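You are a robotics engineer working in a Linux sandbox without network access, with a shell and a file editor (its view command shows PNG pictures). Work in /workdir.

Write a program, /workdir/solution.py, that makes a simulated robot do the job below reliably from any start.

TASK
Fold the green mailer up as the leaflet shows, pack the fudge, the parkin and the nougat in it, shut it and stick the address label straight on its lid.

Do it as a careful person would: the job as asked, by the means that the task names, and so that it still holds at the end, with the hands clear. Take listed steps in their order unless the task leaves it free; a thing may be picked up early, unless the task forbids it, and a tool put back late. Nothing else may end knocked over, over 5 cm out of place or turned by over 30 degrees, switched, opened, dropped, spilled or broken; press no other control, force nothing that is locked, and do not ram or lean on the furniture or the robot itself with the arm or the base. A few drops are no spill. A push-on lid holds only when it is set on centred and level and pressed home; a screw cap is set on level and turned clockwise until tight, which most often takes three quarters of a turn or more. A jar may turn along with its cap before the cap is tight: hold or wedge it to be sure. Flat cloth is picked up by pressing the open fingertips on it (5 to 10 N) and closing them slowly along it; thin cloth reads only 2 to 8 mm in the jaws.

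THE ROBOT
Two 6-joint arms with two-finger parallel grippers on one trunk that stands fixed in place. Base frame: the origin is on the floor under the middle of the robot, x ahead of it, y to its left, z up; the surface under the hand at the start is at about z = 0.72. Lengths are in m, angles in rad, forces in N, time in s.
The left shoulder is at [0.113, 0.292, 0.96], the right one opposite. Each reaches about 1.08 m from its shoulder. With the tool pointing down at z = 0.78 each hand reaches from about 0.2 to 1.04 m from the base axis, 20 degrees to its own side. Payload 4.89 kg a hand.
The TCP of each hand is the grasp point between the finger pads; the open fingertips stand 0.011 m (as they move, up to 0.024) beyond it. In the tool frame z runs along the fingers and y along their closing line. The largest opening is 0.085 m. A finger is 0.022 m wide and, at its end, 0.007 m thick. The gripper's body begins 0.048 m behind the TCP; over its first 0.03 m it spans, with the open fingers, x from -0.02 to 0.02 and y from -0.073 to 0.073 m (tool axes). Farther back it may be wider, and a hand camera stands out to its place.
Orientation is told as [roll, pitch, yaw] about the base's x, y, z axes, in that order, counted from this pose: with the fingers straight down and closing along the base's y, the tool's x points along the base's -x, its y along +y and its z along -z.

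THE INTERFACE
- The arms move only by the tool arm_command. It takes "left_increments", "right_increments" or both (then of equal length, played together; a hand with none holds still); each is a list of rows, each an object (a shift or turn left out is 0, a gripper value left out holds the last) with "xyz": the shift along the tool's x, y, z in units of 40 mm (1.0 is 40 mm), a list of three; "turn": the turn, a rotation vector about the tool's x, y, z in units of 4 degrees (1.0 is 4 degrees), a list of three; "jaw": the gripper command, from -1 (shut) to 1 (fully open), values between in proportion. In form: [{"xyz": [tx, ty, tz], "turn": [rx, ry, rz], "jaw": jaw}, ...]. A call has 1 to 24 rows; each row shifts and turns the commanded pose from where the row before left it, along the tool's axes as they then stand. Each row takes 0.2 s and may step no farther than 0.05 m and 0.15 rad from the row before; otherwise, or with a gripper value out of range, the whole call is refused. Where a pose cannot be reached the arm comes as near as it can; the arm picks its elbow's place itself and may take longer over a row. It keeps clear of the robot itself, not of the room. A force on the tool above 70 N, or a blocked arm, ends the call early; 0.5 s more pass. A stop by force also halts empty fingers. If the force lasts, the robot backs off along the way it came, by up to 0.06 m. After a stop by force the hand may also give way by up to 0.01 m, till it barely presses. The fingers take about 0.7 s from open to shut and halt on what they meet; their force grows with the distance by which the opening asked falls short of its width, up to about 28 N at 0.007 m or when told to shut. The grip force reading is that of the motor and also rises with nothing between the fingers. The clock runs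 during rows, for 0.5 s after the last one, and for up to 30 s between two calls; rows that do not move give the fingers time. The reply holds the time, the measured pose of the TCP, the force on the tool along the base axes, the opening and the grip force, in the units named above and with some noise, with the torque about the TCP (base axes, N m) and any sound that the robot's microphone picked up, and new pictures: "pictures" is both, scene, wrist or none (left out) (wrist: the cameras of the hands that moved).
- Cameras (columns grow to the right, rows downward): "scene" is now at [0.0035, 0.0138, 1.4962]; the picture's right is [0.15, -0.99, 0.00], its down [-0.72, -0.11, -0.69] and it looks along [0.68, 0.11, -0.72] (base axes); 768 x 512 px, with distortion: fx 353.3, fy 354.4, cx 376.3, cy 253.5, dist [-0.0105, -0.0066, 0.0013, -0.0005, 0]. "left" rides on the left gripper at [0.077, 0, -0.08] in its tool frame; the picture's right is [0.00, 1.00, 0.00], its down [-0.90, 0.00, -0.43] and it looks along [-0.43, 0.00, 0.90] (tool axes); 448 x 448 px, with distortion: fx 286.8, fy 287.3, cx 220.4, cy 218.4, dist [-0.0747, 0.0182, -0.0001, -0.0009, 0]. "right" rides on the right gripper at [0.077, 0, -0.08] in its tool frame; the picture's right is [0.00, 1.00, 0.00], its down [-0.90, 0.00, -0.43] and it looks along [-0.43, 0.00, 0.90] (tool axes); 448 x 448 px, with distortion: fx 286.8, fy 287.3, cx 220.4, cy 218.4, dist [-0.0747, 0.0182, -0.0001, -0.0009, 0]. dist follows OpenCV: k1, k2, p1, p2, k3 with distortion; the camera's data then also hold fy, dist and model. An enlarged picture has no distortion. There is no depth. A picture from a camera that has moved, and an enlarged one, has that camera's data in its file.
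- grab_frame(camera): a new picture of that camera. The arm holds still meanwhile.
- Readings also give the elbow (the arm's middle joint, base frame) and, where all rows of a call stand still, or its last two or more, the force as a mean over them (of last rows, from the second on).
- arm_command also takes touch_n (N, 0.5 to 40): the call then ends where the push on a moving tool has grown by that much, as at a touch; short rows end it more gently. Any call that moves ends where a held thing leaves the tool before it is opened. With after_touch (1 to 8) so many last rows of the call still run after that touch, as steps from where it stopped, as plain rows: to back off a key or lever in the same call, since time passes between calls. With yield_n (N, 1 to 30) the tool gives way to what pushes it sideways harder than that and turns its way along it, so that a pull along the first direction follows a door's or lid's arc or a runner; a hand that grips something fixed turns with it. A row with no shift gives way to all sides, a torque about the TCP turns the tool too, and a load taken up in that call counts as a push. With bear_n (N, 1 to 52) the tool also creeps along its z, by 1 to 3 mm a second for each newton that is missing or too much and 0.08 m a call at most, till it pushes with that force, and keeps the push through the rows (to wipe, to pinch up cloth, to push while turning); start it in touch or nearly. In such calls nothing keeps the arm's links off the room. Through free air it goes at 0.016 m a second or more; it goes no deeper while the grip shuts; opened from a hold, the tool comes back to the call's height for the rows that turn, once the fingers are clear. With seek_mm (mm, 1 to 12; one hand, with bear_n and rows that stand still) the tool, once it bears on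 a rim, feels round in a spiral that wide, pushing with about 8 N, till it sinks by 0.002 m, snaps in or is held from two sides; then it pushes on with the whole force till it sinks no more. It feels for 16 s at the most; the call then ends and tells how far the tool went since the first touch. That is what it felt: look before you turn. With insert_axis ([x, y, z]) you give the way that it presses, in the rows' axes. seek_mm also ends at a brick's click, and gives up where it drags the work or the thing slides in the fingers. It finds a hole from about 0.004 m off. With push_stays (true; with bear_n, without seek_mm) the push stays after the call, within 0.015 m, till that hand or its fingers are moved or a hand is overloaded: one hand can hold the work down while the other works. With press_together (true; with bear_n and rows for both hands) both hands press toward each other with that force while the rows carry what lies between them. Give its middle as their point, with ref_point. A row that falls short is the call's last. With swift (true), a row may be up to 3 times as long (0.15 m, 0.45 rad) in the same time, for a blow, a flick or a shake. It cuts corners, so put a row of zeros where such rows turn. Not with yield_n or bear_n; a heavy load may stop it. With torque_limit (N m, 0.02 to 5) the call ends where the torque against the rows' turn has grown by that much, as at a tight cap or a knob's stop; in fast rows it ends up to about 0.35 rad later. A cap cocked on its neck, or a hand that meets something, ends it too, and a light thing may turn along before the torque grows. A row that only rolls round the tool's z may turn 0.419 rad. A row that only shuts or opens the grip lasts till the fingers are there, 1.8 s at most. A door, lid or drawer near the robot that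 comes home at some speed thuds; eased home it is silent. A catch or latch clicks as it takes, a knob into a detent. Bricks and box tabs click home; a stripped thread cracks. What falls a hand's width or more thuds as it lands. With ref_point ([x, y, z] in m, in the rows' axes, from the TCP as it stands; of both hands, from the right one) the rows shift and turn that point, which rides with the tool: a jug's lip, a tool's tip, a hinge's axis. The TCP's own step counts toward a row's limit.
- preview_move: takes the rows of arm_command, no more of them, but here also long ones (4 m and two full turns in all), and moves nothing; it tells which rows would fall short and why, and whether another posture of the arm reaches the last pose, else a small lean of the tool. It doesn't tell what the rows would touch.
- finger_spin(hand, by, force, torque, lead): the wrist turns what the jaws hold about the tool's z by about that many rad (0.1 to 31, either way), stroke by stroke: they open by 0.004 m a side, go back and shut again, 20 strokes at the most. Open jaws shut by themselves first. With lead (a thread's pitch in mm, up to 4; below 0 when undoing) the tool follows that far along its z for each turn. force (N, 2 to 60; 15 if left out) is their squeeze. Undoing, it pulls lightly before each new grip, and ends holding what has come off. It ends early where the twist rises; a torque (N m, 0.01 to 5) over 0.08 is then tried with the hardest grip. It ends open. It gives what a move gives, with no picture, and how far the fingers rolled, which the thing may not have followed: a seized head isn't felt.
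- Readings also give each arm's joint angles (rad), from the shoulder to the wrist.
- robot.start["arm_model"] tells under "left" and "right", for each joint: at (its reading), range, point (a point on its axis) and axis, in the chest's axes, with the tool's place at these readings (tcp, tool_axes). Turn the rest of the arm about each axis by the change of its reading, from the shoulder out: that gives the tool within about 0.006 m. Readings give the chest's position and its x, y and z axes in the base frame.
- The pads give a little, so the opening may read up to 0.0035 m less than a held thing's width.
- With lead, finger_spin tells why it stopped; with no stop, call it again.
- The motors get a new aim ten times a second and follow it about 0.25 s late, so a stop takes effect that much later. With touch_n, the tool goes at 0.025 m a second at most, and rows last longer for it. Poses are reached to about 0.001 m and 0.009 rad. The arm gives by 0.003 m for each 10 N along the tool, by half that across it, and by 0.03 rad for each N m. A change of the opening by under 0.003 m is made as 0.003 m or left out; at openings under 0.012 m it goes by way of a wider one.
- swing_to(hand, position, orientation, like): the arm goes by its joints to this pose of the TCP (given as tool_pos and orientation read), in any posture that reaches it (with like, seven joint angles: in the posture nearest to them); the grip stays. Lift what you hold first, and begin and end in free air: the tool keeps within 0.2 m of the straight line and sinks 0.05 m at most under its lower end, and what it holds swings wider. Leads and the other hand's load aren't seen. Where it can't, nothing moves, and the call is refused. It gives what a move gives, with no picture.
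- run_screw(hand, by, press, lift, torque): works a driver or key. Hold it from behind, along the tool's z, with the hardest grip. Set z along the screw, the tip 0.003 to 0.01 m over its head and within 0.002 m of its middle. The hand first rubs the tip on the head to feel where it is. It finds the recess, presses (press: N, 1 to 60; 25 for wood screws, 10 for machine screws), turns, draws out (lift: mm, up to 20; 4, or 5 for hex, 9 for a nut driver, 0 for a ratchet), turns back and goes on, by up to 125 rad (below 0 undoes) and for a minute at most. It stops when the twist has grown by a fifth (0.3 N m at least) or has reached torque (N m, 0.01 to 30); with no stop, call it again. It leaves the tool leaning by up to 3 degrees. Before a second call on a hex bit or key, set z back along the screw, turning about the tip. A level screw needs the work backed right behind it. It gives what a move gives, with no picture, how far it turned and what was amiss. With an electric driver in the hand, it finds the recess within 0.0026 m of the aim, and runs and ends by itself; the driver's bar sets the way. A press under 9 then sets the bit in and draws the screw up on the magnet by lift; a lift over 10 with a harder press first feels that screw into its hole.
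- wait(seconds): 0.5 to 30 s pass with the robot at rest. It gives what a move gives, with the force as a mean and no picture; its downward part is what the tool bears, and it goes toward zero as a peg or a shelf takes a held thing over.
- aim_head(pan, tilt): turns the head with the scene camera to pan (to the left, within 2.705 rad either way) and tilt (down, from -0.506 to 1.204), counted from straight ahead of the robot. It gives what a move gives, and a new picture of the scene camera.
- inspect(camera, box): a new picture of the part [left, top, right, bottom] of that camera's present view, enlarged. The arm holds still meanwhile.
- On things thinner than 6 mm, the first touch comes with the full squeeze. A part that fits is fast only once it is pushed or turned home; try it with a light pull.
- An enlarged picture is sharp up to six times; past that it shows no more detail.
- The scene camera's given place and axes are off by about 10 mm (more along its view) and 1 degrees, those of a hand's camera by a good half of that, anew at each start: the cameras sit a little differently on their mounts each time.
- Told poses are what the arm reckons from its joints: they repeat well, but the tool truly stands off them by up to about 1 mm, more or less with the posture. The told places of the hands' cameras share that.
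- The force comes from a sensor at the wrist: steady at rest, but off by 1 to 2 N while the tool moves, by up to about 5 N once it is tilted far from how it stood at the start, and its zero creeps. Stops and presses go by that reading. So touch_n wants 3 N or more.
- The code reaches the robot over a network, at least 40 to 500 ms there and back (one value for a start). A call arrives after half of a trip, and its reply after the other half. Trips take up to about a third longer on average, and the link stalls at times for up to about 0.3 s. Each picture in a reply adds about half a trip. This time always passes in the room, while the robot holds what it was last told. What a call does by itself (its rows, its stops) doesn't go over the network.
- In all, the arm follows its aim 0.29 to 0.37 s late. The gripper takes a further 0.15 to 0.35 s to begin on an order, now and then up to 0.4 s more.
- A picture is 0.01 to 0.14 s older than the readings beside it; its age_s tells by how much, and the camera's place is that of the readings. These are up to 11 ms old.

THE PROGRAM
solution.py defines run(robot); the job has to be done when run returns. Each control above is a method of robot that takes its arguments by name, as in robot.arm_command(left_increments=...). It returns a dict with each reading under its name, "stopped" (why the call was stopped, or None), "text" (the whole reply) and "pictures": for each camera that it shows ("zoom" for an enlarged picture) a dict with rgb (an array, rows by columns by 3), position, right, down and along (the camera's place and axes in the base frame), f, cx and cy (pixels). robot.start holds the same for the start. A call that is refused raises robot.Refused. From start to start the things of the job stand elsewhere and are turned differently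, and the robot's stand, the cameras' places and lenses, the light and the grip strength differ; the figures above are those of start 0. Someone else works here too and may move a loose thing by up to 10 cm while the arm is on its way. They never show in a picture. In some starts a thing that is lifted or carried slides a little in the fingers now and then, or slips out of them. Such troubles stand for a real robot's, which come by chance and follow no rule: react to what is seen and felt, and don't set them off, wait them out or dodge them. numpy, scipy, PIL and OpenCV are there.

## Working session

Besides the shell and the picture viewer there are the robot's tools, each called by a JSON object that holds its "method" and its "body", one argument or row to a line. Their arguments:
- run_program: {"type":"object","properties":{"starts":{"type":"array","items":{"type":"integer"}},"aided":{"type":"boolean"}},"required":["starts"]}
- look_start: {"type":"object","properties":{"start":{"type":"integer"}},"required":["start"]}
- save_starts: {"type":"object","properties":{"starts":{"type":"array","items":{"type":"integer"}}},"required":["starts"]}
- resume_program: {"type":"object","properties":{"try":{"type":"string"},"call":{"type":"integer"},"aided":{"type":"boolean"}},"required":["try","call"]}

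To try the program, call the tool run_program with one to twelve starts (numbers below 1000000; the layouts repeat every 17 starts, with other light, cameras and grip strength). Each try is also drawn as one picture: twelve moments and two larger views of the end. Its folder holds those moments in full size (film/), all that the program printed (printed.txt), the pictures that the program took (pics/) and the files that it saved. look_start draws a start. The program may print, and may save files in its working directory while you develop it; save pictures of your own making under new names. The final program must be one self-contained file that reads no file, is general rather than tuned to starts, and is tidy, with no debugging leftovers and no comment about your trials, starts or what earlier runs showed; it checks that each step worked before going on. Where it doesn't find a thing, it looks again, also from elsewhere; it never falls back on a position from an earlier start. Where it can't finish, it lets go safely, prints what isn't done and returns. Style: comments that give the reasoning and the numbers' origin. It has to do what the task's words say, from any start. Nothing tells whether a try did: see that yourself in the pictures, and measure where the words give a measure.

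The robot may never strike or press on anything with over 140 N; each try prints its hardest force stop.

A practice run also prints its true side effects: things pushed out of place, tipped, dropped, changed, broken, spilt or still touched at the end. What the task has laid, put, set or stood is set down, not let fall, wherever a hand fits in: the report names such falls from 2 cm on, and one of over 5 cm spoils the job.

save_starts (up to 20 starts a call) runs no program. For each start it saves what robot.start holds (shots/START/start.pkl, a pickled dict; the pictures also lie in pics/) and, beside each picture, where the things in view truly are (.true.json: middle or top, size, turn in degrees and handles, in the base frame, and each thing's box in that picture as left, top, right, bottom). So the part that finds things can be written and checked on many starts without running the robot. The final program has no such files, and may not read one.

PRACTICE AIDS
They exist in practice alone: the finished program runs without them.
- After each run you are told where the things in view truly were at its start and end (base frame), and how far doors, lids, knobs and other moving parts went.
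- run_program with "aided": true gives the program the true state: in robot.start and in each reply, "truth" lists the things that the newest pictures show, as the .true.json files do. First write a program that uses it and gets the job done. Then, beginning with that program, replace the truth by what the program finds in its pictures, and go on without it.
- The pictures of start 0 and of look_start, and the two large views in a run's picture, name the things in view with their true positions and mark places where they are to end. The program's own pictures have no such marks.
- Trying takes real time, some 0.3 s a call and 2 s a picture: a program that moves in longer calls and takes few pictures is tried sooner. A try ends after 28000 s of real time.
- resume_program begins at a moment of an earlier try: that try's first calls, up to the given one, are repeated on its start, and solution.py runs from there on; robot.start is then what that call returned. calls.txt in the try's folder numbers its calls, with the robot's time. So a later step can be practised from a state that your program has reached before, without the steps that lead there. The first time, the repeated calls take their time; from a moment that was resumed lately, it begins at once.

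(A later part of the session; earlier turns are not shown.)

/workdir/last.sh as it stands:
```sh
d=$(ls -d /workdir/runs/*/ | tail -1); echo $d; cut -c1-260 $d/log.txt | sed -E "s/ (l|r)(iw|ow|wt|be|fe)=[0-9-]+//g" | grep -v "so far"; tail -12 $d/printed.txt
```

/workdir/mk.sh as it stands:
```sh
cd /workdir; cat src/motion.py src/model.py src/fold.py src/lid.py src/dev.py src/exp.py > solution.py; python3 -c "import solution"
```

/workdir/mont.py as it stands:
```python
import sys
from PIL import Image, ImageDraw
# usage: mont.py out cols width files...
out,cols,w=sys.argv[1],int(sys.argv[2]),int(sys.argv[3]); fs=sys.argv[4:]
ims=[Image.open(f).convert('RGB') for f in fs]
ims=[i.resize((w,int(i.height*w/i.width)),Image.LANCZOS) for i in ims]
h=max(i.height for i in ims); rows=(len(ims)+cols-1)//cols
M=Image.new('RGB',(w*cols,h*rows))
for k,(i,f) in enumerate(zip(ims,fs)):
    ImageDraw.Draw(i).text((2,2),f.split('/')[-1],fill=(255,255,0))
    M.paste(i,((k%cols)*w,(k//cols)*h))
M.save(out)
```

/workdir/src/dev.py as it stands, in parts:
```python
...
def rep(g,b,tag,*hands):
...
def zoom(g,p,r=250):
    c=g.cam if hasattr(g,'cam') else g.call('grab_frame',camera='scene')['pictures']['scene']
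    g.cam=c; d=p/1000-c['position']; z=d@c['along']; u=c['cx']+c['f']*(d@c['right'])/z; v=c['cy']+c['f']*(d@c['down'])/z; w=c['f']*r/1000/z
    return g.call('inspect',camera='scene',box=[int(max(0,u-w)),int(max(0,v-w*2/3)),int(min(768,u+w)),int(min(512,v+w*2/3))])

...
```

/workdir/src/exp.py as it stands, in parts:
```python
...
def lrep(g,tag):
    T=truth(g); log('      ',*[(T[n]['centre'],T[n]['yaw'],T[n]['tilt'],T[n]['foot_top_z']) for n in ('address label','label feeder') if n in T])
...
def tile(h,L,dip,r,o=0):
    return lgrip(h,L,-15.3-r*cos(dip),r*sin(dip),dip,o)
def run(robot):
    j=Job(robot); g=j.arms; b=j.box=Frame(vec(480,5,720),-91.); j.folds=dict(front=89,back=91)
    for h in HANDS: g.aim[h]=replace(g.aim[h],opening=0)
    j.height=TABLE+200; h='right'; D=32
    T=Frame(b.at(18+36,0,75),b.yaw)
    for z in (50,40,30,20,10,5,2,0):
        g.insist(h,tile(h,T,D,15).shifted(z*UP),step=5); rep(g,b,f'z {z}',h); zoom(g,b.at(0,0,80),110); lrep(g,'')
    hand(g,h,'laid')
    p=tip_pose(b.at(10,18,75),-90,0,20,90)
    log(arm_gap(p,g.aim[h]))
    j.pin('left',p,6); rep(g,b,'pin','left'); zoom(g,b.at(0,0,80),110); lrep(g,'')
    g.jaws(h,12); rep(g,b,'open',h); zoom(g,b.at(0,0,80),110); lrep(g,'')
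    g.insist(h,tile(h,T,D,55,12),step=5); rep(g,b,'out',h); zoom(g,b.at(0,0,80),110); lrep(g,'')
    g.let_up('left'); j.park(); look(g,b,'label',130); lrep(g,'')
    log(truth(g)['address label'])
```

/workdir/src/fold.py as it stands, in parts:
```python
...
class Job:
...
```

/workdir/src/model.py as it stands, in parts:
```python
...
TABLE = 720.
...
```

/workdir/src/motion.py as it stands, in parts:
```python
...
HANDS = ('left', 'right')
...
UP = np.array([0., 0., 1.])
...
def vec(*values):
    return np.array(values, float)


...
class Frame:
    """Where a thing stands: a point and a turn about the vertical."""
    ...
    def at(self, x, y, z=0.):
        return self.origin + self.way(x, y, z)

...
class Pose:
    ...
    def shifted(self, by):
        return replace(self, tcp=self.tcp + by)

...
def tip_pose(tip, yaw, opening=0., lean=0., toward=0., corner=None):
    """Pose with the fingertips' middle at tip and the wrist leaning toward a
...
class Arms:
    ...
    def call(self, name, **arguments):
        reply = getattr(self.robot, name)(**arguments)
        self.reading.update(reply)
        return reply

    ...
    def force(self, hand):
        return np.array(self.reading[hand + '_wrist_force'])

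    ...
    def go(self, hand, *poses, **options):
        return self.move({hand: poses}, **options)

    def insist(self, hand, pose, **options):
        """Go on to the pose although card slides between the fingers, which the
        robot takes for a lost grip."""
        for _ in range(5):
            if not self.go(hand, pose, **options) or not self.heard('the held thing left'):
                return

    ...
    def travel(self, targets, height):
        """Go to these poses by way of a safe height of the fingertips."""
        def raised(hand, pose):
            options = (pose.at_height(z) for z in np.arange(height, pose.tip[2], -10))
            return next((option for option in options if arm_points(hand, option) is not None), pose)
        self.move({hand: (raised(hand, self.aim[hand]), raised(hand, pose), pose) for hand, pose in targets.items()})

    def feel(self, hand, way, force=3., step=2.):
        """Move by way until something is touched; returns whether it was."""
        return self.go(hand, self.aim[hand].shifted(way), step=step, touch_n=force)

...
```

View /workdir/tmp/a.png

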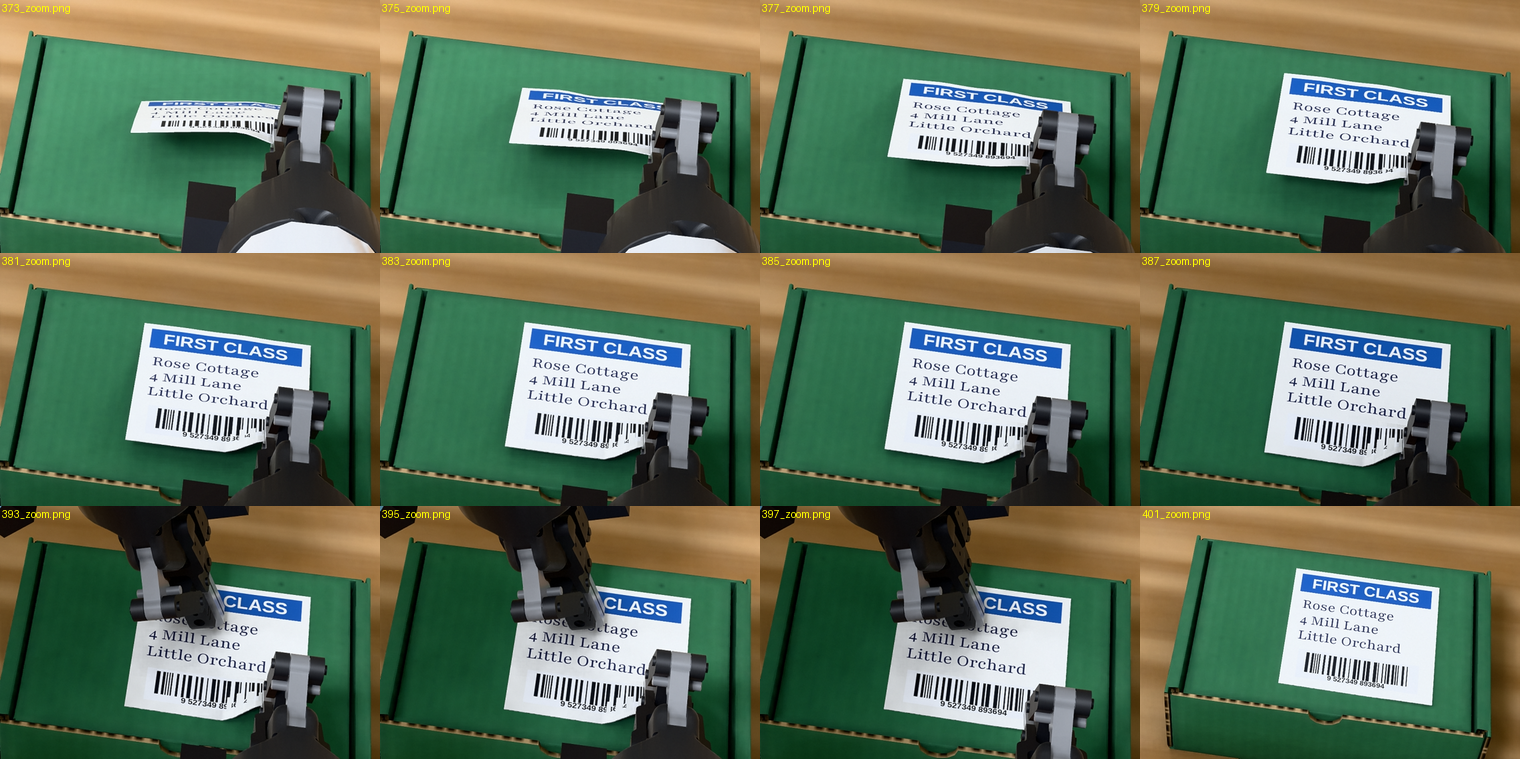

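```bash
cd /workdir; sed -n 322,327p runs/046_start0/calls.txt; python3 - <<'E'
s=open('src/exp.py').read()
s=s[:s.index('def run')]+'''def run(robot):
    j=Job(robot); g=j.arms; b=j.box=Frame(vec(480,5,720),-91.); j.folds=dict(front=89,back=91)
    for h in HANDS: g.aim[h]=replace(g.aim[h],opening=0)
    j.height=TABLE+130; h='right'; D=32
    T=Frame(b.at(18+36,0,75),b.yaw)
    def test(tag):
        for z in (3,8,16,26):
            g.insist(h,tile(h,T,D,15).shifted(z*UP),step=3); rep(g,b,f'{tag} z {z}',h)
            if g.force(h)[2]<-6: break
        zoom(g,b.at(0,0,80),110); lrep(g,'')
        g.insist(h,tile(h,T,D,15),step=5)
    g.call('wait',seconds=5); test('none')
    for F,(x,y) in ((3,(-15,30)),(5,(-15,30)),(10,(-15,30)),(10,(18,0))):
        p=tip_pose(b.at(x,y,75),-90,0,20,90,corner=-UP)
        g.travel({'left':p.shifted(8*UP)},j.height)
        g.feel('left',-16*UP,F,1); rep(g,b,f'press {F}','left')
        g.go('left',g.aim['left'].shifted(50*UP))
        test(F)
'''
open('src/exp.py','w').write(s)
E
sh mk.sh
```

```text
322 737.2 s inspect
323 738.6 s arm_command
324 739.0 s inspect
325 739.6 s grab_frame
326 744.0 s arm_command
327 746.0 s arm_command
```

{"method": "resume_program", "body": {
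  "try": "046_start0",
  "call": 325,
  "aided": true
}}

```text
start 0: the program ran to its end; ended at 819 s after 44 calls; force stops 0; side effects: tuck label is still touched; picture: runs/047_start0/film.png
truly, at the start (base frame, m): green mailer middle [0.65, 0.095, 0.721], turned -128.0 degrees; fudge middle [0.744, 0.534, 0.728], turned 142.0 degrees; green mailer inside top [0.653, 0.093, 0.723], turned -128.0 degrees; parkin middle [0.876, 0.477, 0.728], turned 165.0 degrees; nougat middle [0.885, 0.56, 0.728], turned 175.0 degrees; address label middle [0.806, -0.307, 0.795], turned -115.0 degrees; green mailer right outer wall middle [0.564, -0.016, 0.721], turned to 0.0 degrees (shut 90.0, open 0.0); green mailer right wall top middle [0.54, -0.047, 0.721], turned to 0.0 degrees (shut 90.0, open 0.0); green mailer right inner wall middle [0.516, -0.078, 0.721], turned to 0.0 degrees (shut 90.0, open 0.0); green mailer right back ear middle [0.65, -0.067, 0.721], turned to 0.0 degrees (shut 90.0, open 0.0); green mailer right front ear middle [0.493, 0.054, 0.721], turned to -0.0 degrees (shut 90.0, open 0.0); green mailer back wall middle [0.73, 0.034, 0.721], turned to -0.0 degrees (shut 90.0, open 0.0); green mailer front wall middle [0.571, 0.157, 0.721], turned to 0.0 degrees (shut 90.0, open 0.0); green mailer right lid wing middle [0.735, -0.122, 0.721], turned to 0.0 degrees (shut 90.0, open 0.0); green mailer left front ear middle [0.65, 0.258, 0.721], turned to -0.0 degrees (shut 90.0, open 0.0); green mailer lid middle [0.808, -0.027, 0.721], turned to -0.0 degrees (shut 90.0, open 0.0)
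truly, at the end (base frame, m): green mailer middle [0.479, -0.006, 0.721], turned -90.0 degrees; address label middle [0.48, -0.014, 0.803], turned -91.0 degrees; green mailer lid middle [0.48, -0.006, 0.794], turned to 90.3 degrees (shut 90.0, open 0.0); green mailer tuck flap middle [0.418, -0.006, 0.76], turned to 89.3 degrees (shut 90.0, open 0.0); green mailer front wall middle [0.414, -0.006, 0.758], turned to 89.4 degrees (shut 90.0, open 0.0); green mailer right wall top middle [0.479, -0.107, 0.795], turned to 83.5 degrees (shut 90.0, open 0.0); green mailer right front ear middle [0.444, -0.107, 0.757], turned to 89.6 degrees (shut 90.0, open 0.0); green mailer right lid wing middle [0.48, -0.095, 0.766], turned to 96.2 degrees (shut 90.0, open 0.0); green mailer right inner wall middle [0.479, -0.103, 0.759], turned to 95.9 degrees (shut 90.0, open 0.0); green mailer right outer wall middle [0.479, -0.11, 0.758], turned to 89.7 degrees (shut 90.0, open 0.0); green mailer back wall middle [0.543, -0.006, 0.758], turned to 90.4 degrees (shut 90.0, open 0.0); green mailer left wall top middle [0.479, 0.094, 0.795], turned to 81.1 degrees (shut 90.0, open 0.0); green mailer left lid wing middle [0.48, 0.083, 0.766], turned to 96.5 degrees (shut 90.0, open 0.0); green mailer left inner wall middle [0.479, 0.09, 0.76], turned to 98.2 degrees (shut 90.0, open 0.0); green mailer left front ear middle [0.443, 0.094, 0.757], turned to 89.6 degrees (shut 90.0, open 0.0); green mailer left outer wall middle [0.479, 0.097, 0.758], turned to 89.7 degrees (shut 90.0, open 0.0)
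truly, parts that move: green mailer right outer wall turns from 90 (shut) to 0 (open) degrees: 0 at the start, 0 to 89.7 on the way, 89.7 at the end; green mailer right wall top turns from 90 (shut) to 0 (open) degrees: 0 at the start, 0 to 83.5 on the way, 83.5 at the end; green mailer right inner wall turns from 90 (shut) to 0 (open) degrees: 0 at the start, 0 to 95.9 on the way, 95.9 at the end; green mailer right back ear turns from 90 (shut) to 0 (open) degrees: 0 at the start, 0 to 0 on the way, 0 at the end; green mailer right front ear turns from 90 (shut) to 0 (open) degrees: -0 at the start, -0 to 89.6 on the way, 89.6 at the end; green mailer back wall turns from 90 (shut) to 0 (open) degrees: -0 at the start, -0 to 91 on the way, 90.4 at the end; green mailer front wall turns from 90 (shut) to 0 (open) degrees: 0 at the start, 0 to 89.4 on the way, 89.4 at the end; green mailer right lid wing turns from 90 (shut) to 0 (open) degrees: 0 at the start, 0 to 96.3 on the way, 96.2 at the end
```

```bash
cd /workdir; sh last.sh | cut -c1-200 | head -50; cd runs/047_start0/pics; python3 ../../../mont.py /workdir/tmp/a.png 3 380 $(ls *zoom.png | tail -5)
```

```text
/workdir/runs/047_start0/
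[2 747s] none z 3 |r tip=[ 54. -28. 86.] e=[-0. 0. 0.1] F=[-0.2 -2.8 -0.4] o=0.5 bw=91 fw=89 l=90 rlw=96 tf=90 box=[0. 0. 1.],-91.0,0
[3 748s] none z 8 |r tip=[ 53.9 -27.9 90.9] e=[-0.1 0.1 0. ] F=[-1.8 -1.4 -0.9] o=0.5 bw=91 fw=89 l=90 rlw=96 tf=90 box=[0. 0. 1.],-91.0,0
[4 750s] none z 16 |r tip=[ 53.2 -27.9 98.7] e=[-0.7 0.1 -0.2] F=[-1.6 -1.3 -1. ] o=0.5 bw=91 fw=89 l=90 rlw=96 tf=90 box=[2. 0. 1.],-91.0,0
[5 752s] none z 26 |r tip=[ 53.4 -27.6 109.3] e=[-0.6 0.3 0.3] F=[-1.4 -1.5 -1.7] o=0.5 bw=91 fw=89 l=90 rlw=96 tf=90 box=[10. 0. 1.],-91.0,0
       ([0.481, -0.018, 0.817], -90.0, 49, [0.795, 0.838])
   [10]> stopped in row 10 (left hand): the force on the tool changed by as much as was asked; the commanded pose now lies on the row's line, as far along as the tool got
[10 762s] press 3 |l tip=[-4.4 28.5 80.2] e=[ 0.2 -1.6 -0. ] F=[-0. 0.2 0.6] o=0.0 bw=91 fw=89 llw=96 l=90 rlw=96 tf=90 box=[10. 0. 1.],-91.0,0
[12 765s] 3 z 3 |r tip=[ 53.7 -27.7 85.6] e=[-0.3 0.2 -0.5] F=[-0.3 -1.7 -1.7] o=0.5 bw=91 fw=89 llw=96 l=88 rlw=96 tf=92 box=[10. 0. 1.],-91.0,0
[13 766s] 3 z 8 |r tip=[ 53.8 -28. 90.5] e=[-0.2 0. -0.4] F=[-0.7 -1.4 -2.9] o=0.5 bw=91 fw=89 llw=96 l=85 rlw=96 tf=94 box=[11. -1. 2.],-91.0,0
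[14 768s] 3 z 16 |r tip=[ 54.3 -27.8 98.3] e=[ 0.2 0.2 -0.6] F=[-0.8 -1.6 -3.2] o=0.5 bw=91 fw=89 llw=96 l=81 rlw=96 tf=97 box=[11. 3. 5.],-90.0,4
[15 770s] 3 z 26 |r tip=[ 54.3 -28.3 108.3] e=[ 0.3 -0.3 -0.6] F=[-0.8 -1.5 -3.1] o=0.5 bw=90 fw=89 llw=96 l=77 rlw=96 tf=100 box=[11. 9. 11.],-90.0,9
       ([0.48, -0.013, 0.826], -91.0, 4, [0.815, 0.838])
[19 777s] press 5 |l tip=[-4.5 30.3 80.7] e=[ 0.3 0.1 -0. ] F=[0.3 1. 1.1] o=0.0 bw=91 fw=89 llw=96 l=89 rlw=96 tf=90 box=[11. -1. 1.],-90.0,0
[21 780s] 5 z 3 |r tip=[ 54.1 -28.3 85.9] e=[ 0.1 -0.4 -0.1] F=[-0.6 -2. -0.7] o=0.5 bw=91 fw=89 llw=96 l=88 rlw=96 tf=92 box=[11. -1. 1.],-90.0,0
[22 781s] 5 z 8 |r tip=[ 54.1 -27.7 89.6] e=[ 0. 0.3 -1.2] F=[-0.8 -1.4 -2.8] o=0.5 bw=90 fw=89 llw=96 l=85 rlw=96 tf=94 box=[11. -1. 1.],-90.0,0
[23 783s] 5 z 16 |r tip=[ 54.2 -27.7 97.8] e=[ 0.1 0.4 -1. ] F=[-0.5 -2.1 -3.1] o=0.5 bw=90 fw=89 llw=96 l=82 rlw=96 tf=97 box=[11. 3. 5.],-90.0,3
[24 784s] 5 z 26 |r tip=[ 54.7 -27.2 107.9] e=[ 0.6 0.9 -0.9] F=[-0.5 -1.7 -3.2] o=0.5 bw=90 fw=89 llw=96 l=77 rlw=96 tf=100 box=[11. 9. 10.],-90.0,8
       ([0.481, -0.014, 0.825], -91.0, 5, [0.814, 0.837])
[28 792s] press 10 |l tip=[-3.9 30.4 79.7] e=[ 0.8 0.2 -0. ] F=[0.1 0.8 1. ] o=0.0 bw=90 fw=89 llw=96 l=91 rlw=96 tf=88 box=[11. -1. 1.],-90.0,0
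[30 795s] 10 z 3 |r tip=[ 54. -28.5 85.2] e=[-0. -0.5 -0.7] F=[-0.4 -1.1 -1.7] o=0.5 bw=90 fw=89 llw=96 l=89 rlw=96 tf=91 box=[11. -2. 1.],-90.0,0
[31 797s] 10 z 8 |r tip=[ 54.2 -28.7 90.2] e=[ 0.2 -0.7 -0.6] F=[-0.7 -1.6 -2.6] o=0.5 bw=90 fw=89 llw=96 l=85 rlw=96 tf=94 box=[11. -2. 1.],-90.0,0
[32 798s] 10 z 16 |r tip=[ 54.6 -28.3 98.2] e=[ 0.6 -0.3 -0.7] F=[-0.3 -2. -3.2] o=0.5 bw=90 fw=89 llw=96 l=82 rlw=96 tf=97 box=[11. 2. 5.],-90.0,3
[33 800s] 10 z 26 |r tip=[ 54.6 -27.9 107.9] e=[ 0.6 0.1 -1. ] F=[-0.6 -1.7 -3.3] o=0.5 bw=90 fw=89 llw=96 l=77 rlw=96 tf=100 box=[11. 8. 10.],-90.0,8
       ([0.48, -0.014, 0.826], -91.0, 5, [0.814, 0.837])
[37 808s] press 10 |l tip=[28.8 0.7 79. ] e=[ 0.5 0.4 -0. ] F=[0.4 0.7 1.6] o=0.0 bw=90 fw=89 llw=96 l=91 rlw=96 tf=88 box=[11. -2. 1.],-90.0,0
[39 811s] 10 z 3 |r tip=[ 54.2 -28.4 85.4] e=[ 0.2 -0.5 -0.6] F=[-0.4 -2.1 -1.8] o=0.5 bw=90 fw=89 llw=96 l=89 rlw=96 tf=91 box=[11. -2. 1.],-90.0,0
[40 812s] 10 z 8 |r tip=[ 54.4 -28.4 90.3] e=[ 0.4 -0.4 -0.6] F=[-0.7 -1.9 -3. ] o=0.5 bw=90 fw=89 llw=96 l=85 rlw=96 tf=94 box=[11. -2. 1.],-90.0,0
[41 814s] 10 z 16 |r tip=[ 54.6 -28. 98. ] e=[ 0.6 0. -0.9] F=[-0.6 -1.9 -3.7] o=0.5 bw=90 fw=89 llw=96 l=82 rlw=96 tf=97 box=[11. 2. 5.],-90.0,3
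[42 816s] 10 z 26 |r tip=[ 54. -27.5 108.1] e=[-0.1 0.5 -0.8] F=[-0.6 -1.9 -3.1] o=0.5 bw=90 fw=89 llw=96 l=77 rlw=96 tf=100 box=[11. 9. 10.],-90.0,8
       ([0.48, -0.013, 0.826], -91.0, 5, [0.814, 0.837])
```

View /workdir/tmp/a.png

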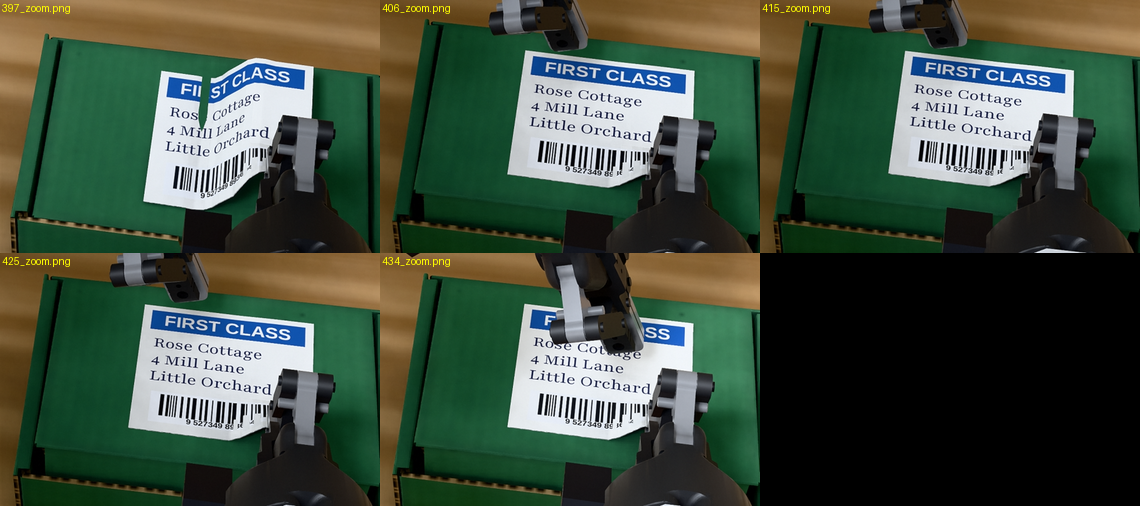

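```bash
cd /workdir; python3 tmp/lay.py; python3 - <<'E'
import json,pickle
for s in range(17):
    T={t['name']:t for t in json.load(open(f'/workdir/shots/{s}/pics/000_scene.true.json'))['things']}
    st=pickle.load(open(f'/workdir/shots/{s}/start.pkl','rb'))
    o=f'{s:2d} '
    for n in ('green mailer','fudge','parkin','nougat','address label'):
        t=T.get(n); o+=f"{n[-6:]}=({t['centre'][0]*1000:.0f},{t['centre'][1]*1000:.0f},{t['centre'][2]*1000:.0f}|{t['yaw']:.0f}) " if t else n+'=? '
    print(o, st.get('head pan, tilt'), [round(v,2) for v in st['left_tool_pos']], [round(v,2) for v in st['right_tool_pos']])
print(st.keys(), st['pictures']['scene'].keys())
E
```

```text
 0 mailer=(650,95,721|-128) fudge=(744,534,728|142) parkin=(876,477,728|165) nougat=(885,560,728|175)  label=(806,-307,795|-115)  [0.154, 0.81] [0.47, 0.44, 1.01] [0.56, -0.03, 1.04]
 1 mailer=(591,230,721|142) fudge=(977,325,728|-167) parkin=(944,507,728|41) nougat=(790,374,728|-149)  label=(805,-281,795|-122)  [0.054, 0.834] [0.46, 0.42, 1.03] [0.64, -0.08, 1.0]
 2 mailer=(684,34,721|61) fudge=(587,421,728|-67) parkin=(748,395,728|92) nougat=(901,270,728|143)  label=(837,-301,795|-115)  [0.005, 0.845] [0.53, 0.29, 0.98] [0.67, -0.16, 1.01]
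 3 mailer=(637,134,721|127) fudge=(734,418,728|-176) parkin=(857,217,728|-87) nougat=(798,533,728|-154)  label=(625,-342,795|-127)  [0.096, 0.838] [0.66, 0.46, 0.97] [0.64, -0.08, 0.99]
 4 mailer=(669,-73,721|-178) fudge=(725,219,728|-57) parkin=(956,102,728|69) nougat=(851,148,728|-84)  label=(717,-502,795|-61)  [-0.209, 0.799] [0.57, 0.18, 1.02] [0.53, -0.27, 0.96]
 5 mailer=(822,-105,721|100) fudge=(540,130,728|91) parkin=(801,267,728|141) nougat=(652,203,728|-138)  label=(763,-472,795|-52)  [-0.14, 0.84] [0.6, 0.26, 1.06] [0.52, -0.2, 1.02]
 6 mailer=(613,27,721|59) fudge=(707,342,728|169) parkin=(700,500,728|-179) nougat=(849,387,728|131)  label=(631,-260,795|-119)  [0.145, 0.838] [0.6, 0.46, 0.99] [0.56, -0.05, 1.04]
 7 mailer=(679,-105,721|64) fudge=(812,266,728|82) parkin=(910,312,728|-86) nougat=(912,149,728|-83)  label=(849,-454,795|-97)  [-0.049, 0.794] [0.66, 0.35, 1.04] [0.69, -0.28, 1.0]
 8 mailer=(670,-96,721|131) fudge=(534,347,728|170) parkin=(776,218,728|2) nougat=(712,418,728|78)  label=(717,-420,795|-96)  [-0.014, 0.88] [0.69, 0.33, 0.97] [0.72, -0.29, 0.97]
 9 mailer=(701,139,721|161) fudge=(681,388,728|142) parkin=(721,535,728|2) nougat=(832,443,728|-60)  label=(855,-322,795|-119)  [0.15, 0.813] [0.66, 0.47, 1.01] [0.56, -0.03, 1.05]
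10 mailer=(725,-116,721|-1) fudge=(934,23,728|6) parkin=(958,163,728|-121) nougat=(903,399,728|-135)  label=(729,-435,795|-129)  [-0.061, 0.78] [0.53, 0.19, 1.04] [0.69, -0.28, 1.0]
11 mailer=(473,53,721|-151) fudge=(538,366,728|111) parkin=(814,197,728|99) nougat=(702,399,728|104)  label=(745,-392,795|-62)  [0.051, 0.927] [0.55, 0.31, 0.98] [0.67, -0.14, 1.0]
12 mailer=(620,-34,721|139) fudge=(616,228,728|98) parkin=(744,270,728|-150) nougat=(824,430,728|26)  label=(697,-416,795|-61)  [0.002, 0.846] [0.59, 0.25, 0.98] [0.55, -0.13, 1.03]
13 mailer=(633,70,721|-147) fudge=(658,487,728|-156) parkin=(715,327,728|-128) nougat=(909,397,728|-7)  label=(862,-232,795|-118)  [0.171, 0.815] [0.61, 0.36, 1.04] [0.55, -0.11, 1.05]
14 mailer=(601,121,721|-104) fudge=(533,346,728|25) parkin=(830,299,728|-42) nougat=(699,517,728|-170)  label=(639,-348,795|-90)  [0.052, 0.869] [0.57, 0.51, 1.04] [0.55, -0.1, 1.06]
15 mailer=(652,-33,721|-13) fudge=(522,362,728|-112) parkin=(638,496,728|-125) nougat=(715,370,728|125)  label=(645,-332,795|-70)  [0.061, 0.901] [0.63, 0.42, 1.07] [0.56, -0.07, 1.02]
16 mailer=(534,113,721|-15) fudge=(486,531,728|149) parkin=(789,434,728|-81) nougat=(784,570,728|-13)  label=(589,-242,795|-123)  [0.232, 0.878] [0.4, 0.46, 0.98] [0.56, -0.03, 0.97]
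dict_keys(['stopped', 'text', 't', 'left_tool_pos', 'left_orientation', 'left_wrist_force', 'left_ft_torque', 'left_opening', 'left_finger_force', 'left_joint angles', 'left_elbow', 'right_tool_pos', 'right_orientation', 'right_wrist_force', 'right_ft_torque', 'right_opening', 'right_finger_force', 'right_joint angles', 'right_elbow', 'chest position', 'chest axes', 'head pan, tilt', 'pictures', 'arm_model']) dict_keys(['position', 'right', 'down', 'along', 'f', 'cx', 'cy', 'fy', 'dist', 'model', 'age_s', 'rgb'])
```

View /workdir/tmp/a.png

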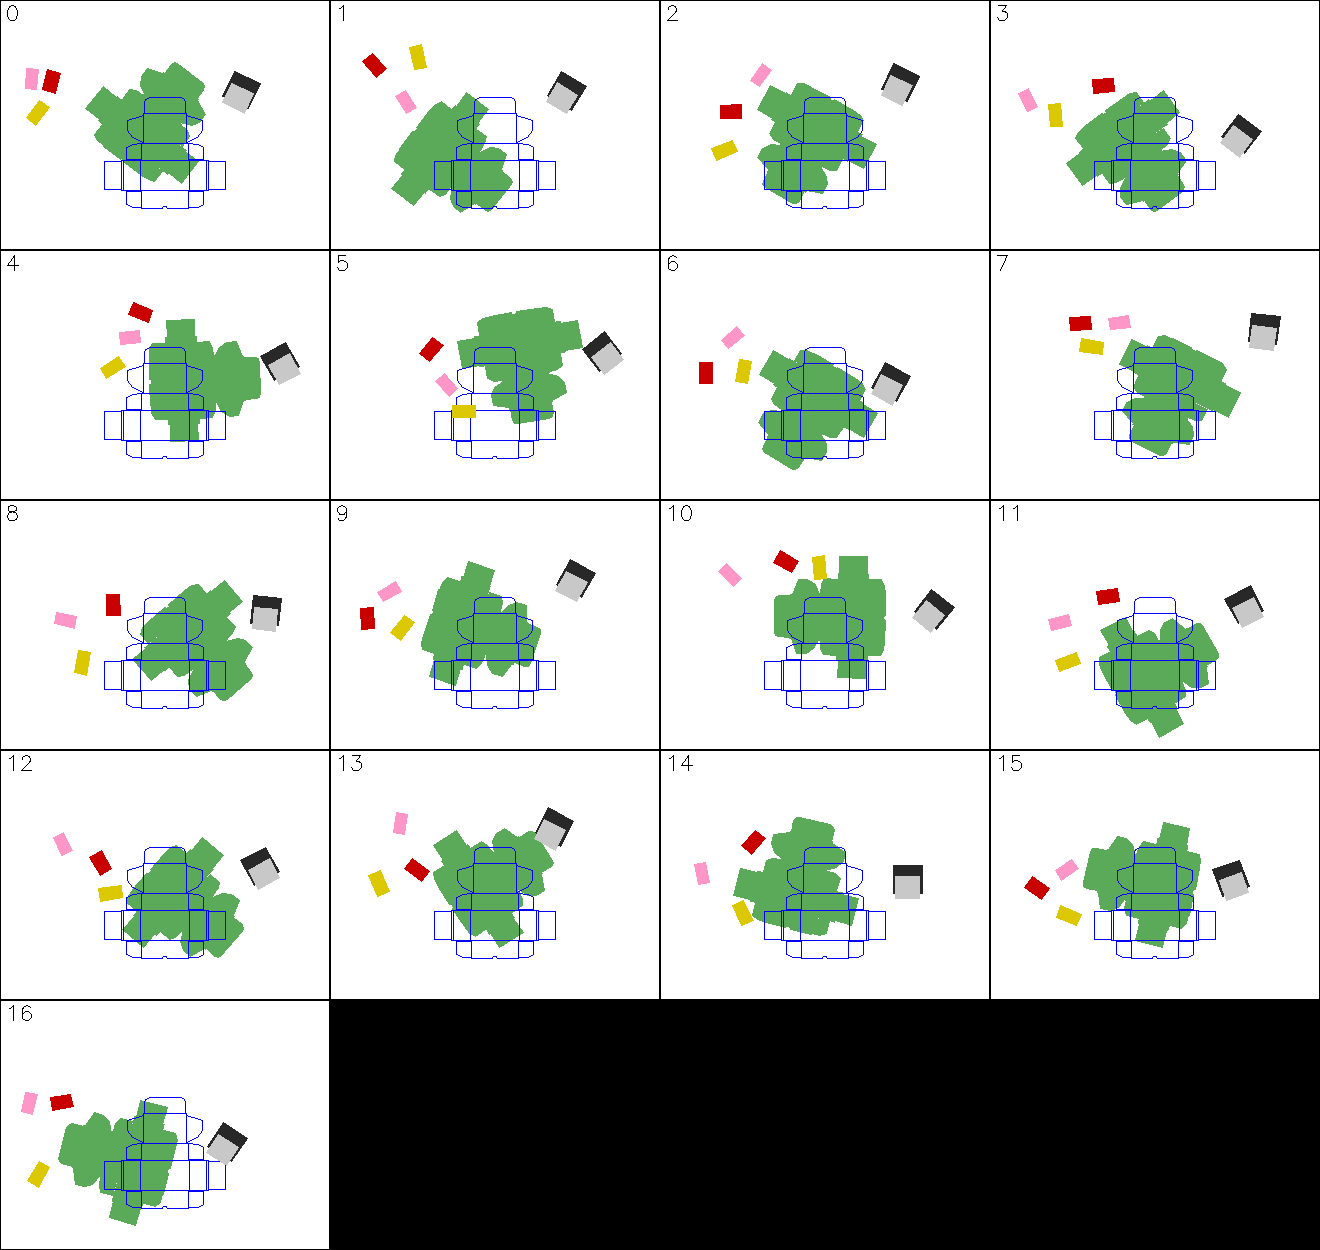

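```bash
cd /workdir; ls runs/*/snaps/*.pkl | tr '\n' ' '; python3 - <<'E'
import pickle,cv2,numpy as np
fs=['runs/019_start0/snaps','runs/020_start0/snaps','runs/023_start0/snaps','runs/025_start0/snaps','runs/031_start0/snaps','runs/032_start0/snaps','runs/033_start0/snaps','runs/034_start0/snaps']
import glob
ims=[]
for d in fs:
    for f in sorted(glob.glob(d+'/*.pkl')):
        s=pickle.load(open(f,'rb'))
        if len(s['pics'])==2:
            im=s['pics'][1]['rgb'][:,:,::-1]; print(f,im.shape,s['pics'][1]['f'])
            im=cv2.resize(im,(480,320),interpolation=cv2.INTER_AREA); cv2.putText(im,f[5:8]+f[-10:],(5,20),0,.6,(0,255,255)); ims.append(im)
ims=ims[:12]
while len(ims)%3: ims.append(ims[0]*0)
cv2.imwrite('tmp/a.png',np.vstack([np.hstack(ims[i:i+3]) for i in range(0,len(ims),3)]))
E
```

```text
runs/017_start0/snaps/003_flat.pkl runs/017_start0/snaps/022_front.pkl runs/017_start0/snaps/029_square.pkl runs/019_start0/snaps/007_front.pkl runs/019_start0/snaps/014_square.pkl runs/019_start0/snaps/035_back.pkl runs/020_start0/snaps/007_square.pkl runs/020_start0/snaps/032_back.pkl runs/022_start0/snaps/024_back.pkl runs/023_start0/snaps/026_back.pkl runs/024_start0/snaps/018_ears.pkl runs/024_start0/snaps/060_side.pkl runs/025_start0/snaps/026_ears.pkl runs/025_start0/snaps/074_side.pkl runs/026_start0/snaps/040_side.pkl runs/027_start0/snaps/019_side.pkl runs/029_start0/snaps/014_side.pkl runs/031_start0/snaps/041_side.pkl runs/031_start0/snaps/078_sides.pkl runs/032_start0/snaps/003_fudge.pkl runs/032_start0/snaps/008_fudge_held.pkl runs/032_start0/snaps/014_parkin.pkl runs/032_start0/snaps/021_parkin_held.pkl runs/032_start0/snaps/027_nougat.pkl runs/032_start0/snaps/034_nougat_held.pkl runs/032_start0/snaps/041_packed.pkl runs/033_start0/snaps/016_wing.pkl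 runs/034_start0/snaps/029_shut.pkl runs/034_start0/snaps/032_shut2.pkl runs/035_start0/snaps/004_high.pkl runs/035_start0/snaps/006_front.pkl runs/035_start0/snaps/008_in.pkl runs/035_start0/snaps/010_gripped.pkl runs/035_start0/snaps/013_pull-36.pkl runs/035_start0/snaps/015_pull-50.pkl runs/035_start0/snaps/017_pull-75.pkl runs/035_start0/snaps/019_pull-110.pkl runs/035_start0/snaps/021_pull-130.pkl runs/036_start0/snaps/003_in.pkl runs/036_start0/snaps/010_pull-38.pkl runs/036_start0/snaps/013_pull-37.pkl runs/036_start0/snaps/016_pull-35.pkl runs/036_start0/snaps/019_pull-31.pkl runs/036_start0/snaps/022_pull-26.pkl runs/036_start0/snaps/025_pull-20.pkl runs/036_start0/snaps/028_pull-12.pkl runs/036_start0/snaps/031_pull-2.pkl runs/036_start0/snaps/034_pull10.pkl runs/036_start0/snaps/037_pull25.pkl runs/036_start0/snaps/040_pull40.pkl runs/037_start0/snaps/003_in.pkl runs/037_start0/snaps/010_pull-38.pkl runs/037_start0/snaps/013_pull-37.pkl runs/037_start0/snaps/016_pull-35.pkl runs/037_start0/snaps/019_pull-31.pkl runs/037_start0/snaps/022_pull-26.pkl runs/037_start0/snaps/025_pull-20.pkl runs/037_start0/snaps/029_pull-12.pkl runs/037_start0/snaps/032_pull-2.pkl runs/037_start0/snaps/035_pull10.pkl runs/037_start0/snaps/038_pull25.pkl runs/037_start0/snaps/041_pull40.pkl runs/038_start0/snaps/006_gripped.pkl runs/038_start0/snaps/018_pull32.pkl runs/038_start0/snaps/031_pull60.pkl runs/038_start0/snaps/044_pull90.pkl runs/038_start0/snaps/057_pull115.pkl runs/039_start0/snaps/006_gripped.pkl runs/039_start0/snaps/008_p.pkl runs/039_start0/snaps/010_p.pkl runs/039_start0/snaps/012_p.pkl runs/039_start0/snaps/014_p.pkl runs/039_start0/snaps/016_p.pkl runs/039_start0/snaps/018_p.pkl runs/039_start0/snaps/020_p.pkl runs/039_start0/snaps/023_p.pkl runs/039_start0/snaps/025_p.pkl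 runs/039_start0/snaps/027_p.pkl runs/040_start16/snaps/009_gripped.pkl runs/040_start16/snaps/011_p.pkl runs/040_start16/snaps/013_p.pkl runs/040_start16/snaps/015_p.pkl runs/040_start16/snaps/017_p.pkl runs/040_start16/snaps/019_p.pkl runs/040_start16/snaps/021_p.pkl runs/040_start16/snaps/023_p.pkl runs/040_start16/snaps/025_p.pkl runs/040_start16/snaps/027_p.pkl runs/040_start16/snaps/030_p.pkl runs/040_start16/snaps/032_p.pkl runs/041_start16/snaps/015_up.pkl runs/041_start16/snaps/027_corner.pkl runs/042_start0/snaps/004_gripped.pkl runs/042_start0/snaps/006_p.pkl runs/042_start0/snaps/008_p.pkl runs/043_start16/snaps/002_o.pkl runs/043_start16/snaps/004_o.pkl runs/043_start16/snaps/006_o.pkl runs/043_start16/snaps/008_o.pkl runs/043_start16/snaps/010_o.pkl runs/043_start16/snaps/012_o.pkl runs/043_start16/snaps/014_o.pkl runs/043_start16/snaps/016_o.pkl runs/043_start16/snaps/018_o.pkl runs/044_start16/snaps/004_o.pkl runs/045_start0/snaps/004_gripped.pkl runs/045_start0/snaps/006_p.pkl runs/045_start0/snaps/008_p.pkl runs/045_start0/snaps/010_p.pkl runs/045_start0/snaps/012_p.pkl runs/045_start0/snaps/016_over.pkl runs/046_start0/snaps/018_laid.pkl runs/046_start0/snaps/031_label.pkl runs/019_start0/snaps/007_front.pkl (512, 768, 3) 925.8
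runs/019_start0/snaps/014_square.pkl (512, 768, 3) 830.4
runs/019_start0/snaps/035_back.pkl (512, 768, 3) 827.8
runs/020_start0/snaps/007_square.pkl (512, 768, 3) 802.6
runs/020_start0/snaps/032_back.pkl (512, 768, 3) 802.6
runs/023_start0/snaps/026_back.pkl (512, 768, 3) 800.3
runs/025_start0/snaps/026_ears.pkl (512, 768, 3) 1073.0
runs/025_start0/snaps/074_side.pkl (512, 768, 3) 1073.0
runs/031_start0/snaps/041_side.pkl (512, 768, 3) 1073.0
runs/031_start0/snaps/078_sides.pkl (512, 768, 3) 1076.2
runs/032_start0/snaps/041_packed.pkl (512, 768, 3) 1073.0
runs/033_start0/snaps/016_wing.pkl (512, 768, 3) 1073.0
runs/034_start0/snaps/029_shut.pkl (512, 768, 3) 1289.4
runs/034_start0/snaps/032_shut2.pkl (512, 768, 3) 1289.4
```

View /workdir/tmp/a.png

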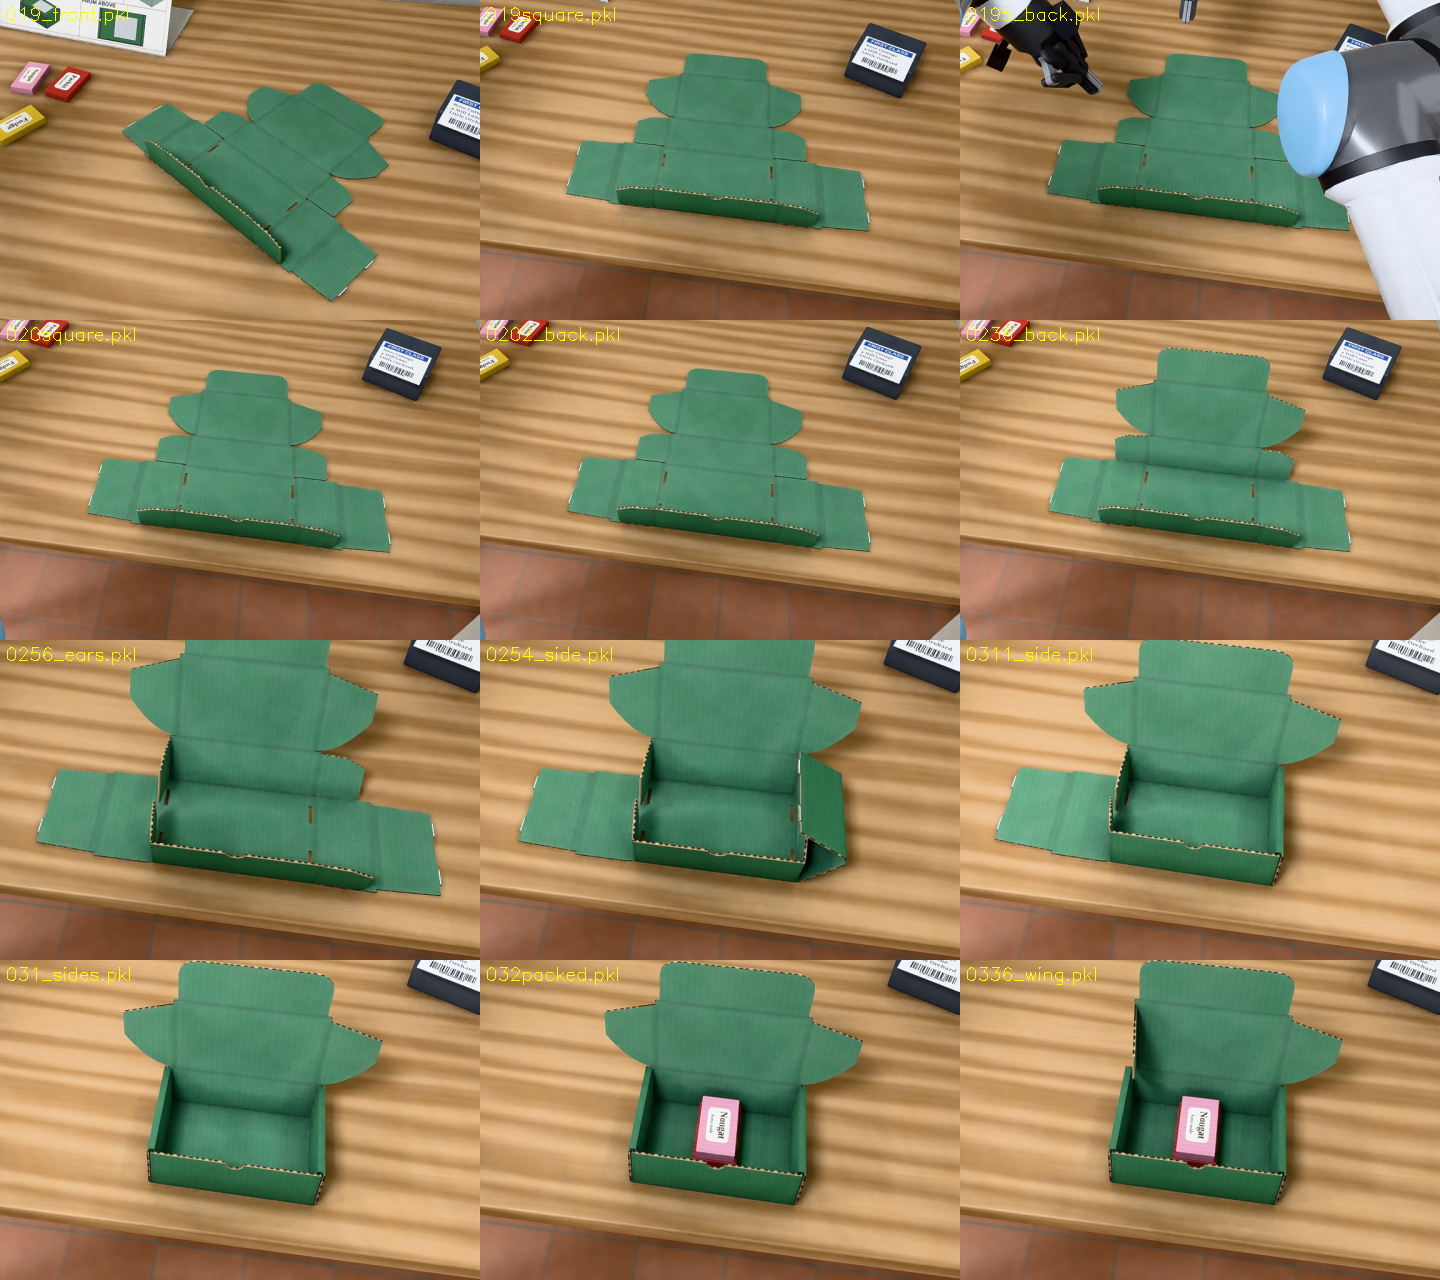

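```bash
cd /workdir; python3 - <<'E'
import pickle,cv2,numpy as np
ims=[]
for s in range(17):
    st=pickle.load(open(f'/workdir/shots/{s}/start.pkl','rb'))
    im=cv2.resize(st['pictures']['scene']['rgb'][:,:,::-1],(384,256),interpolation=cv2.INTER_AREA); cv2.putText(im,str(s),(5,20),0,.6,(0,255,255),2); ims.append(im)
st=pickle.load(open(f'/workdir/shots/3/start.pkl','rb'))
for k in ('left','right'): ims.append(cv2.resize(st['pictures'][k]['rgb'][:,:,::-1],(384,256)))
while len(ims)%4: ims.append(ims[0]*0)
cv2.imwrite('tmp/a.png',np.vstack([np.hstack(ims[i:i+4]) for i in range(0,len(ims),4)]))
E
```

```text
(no output)
```

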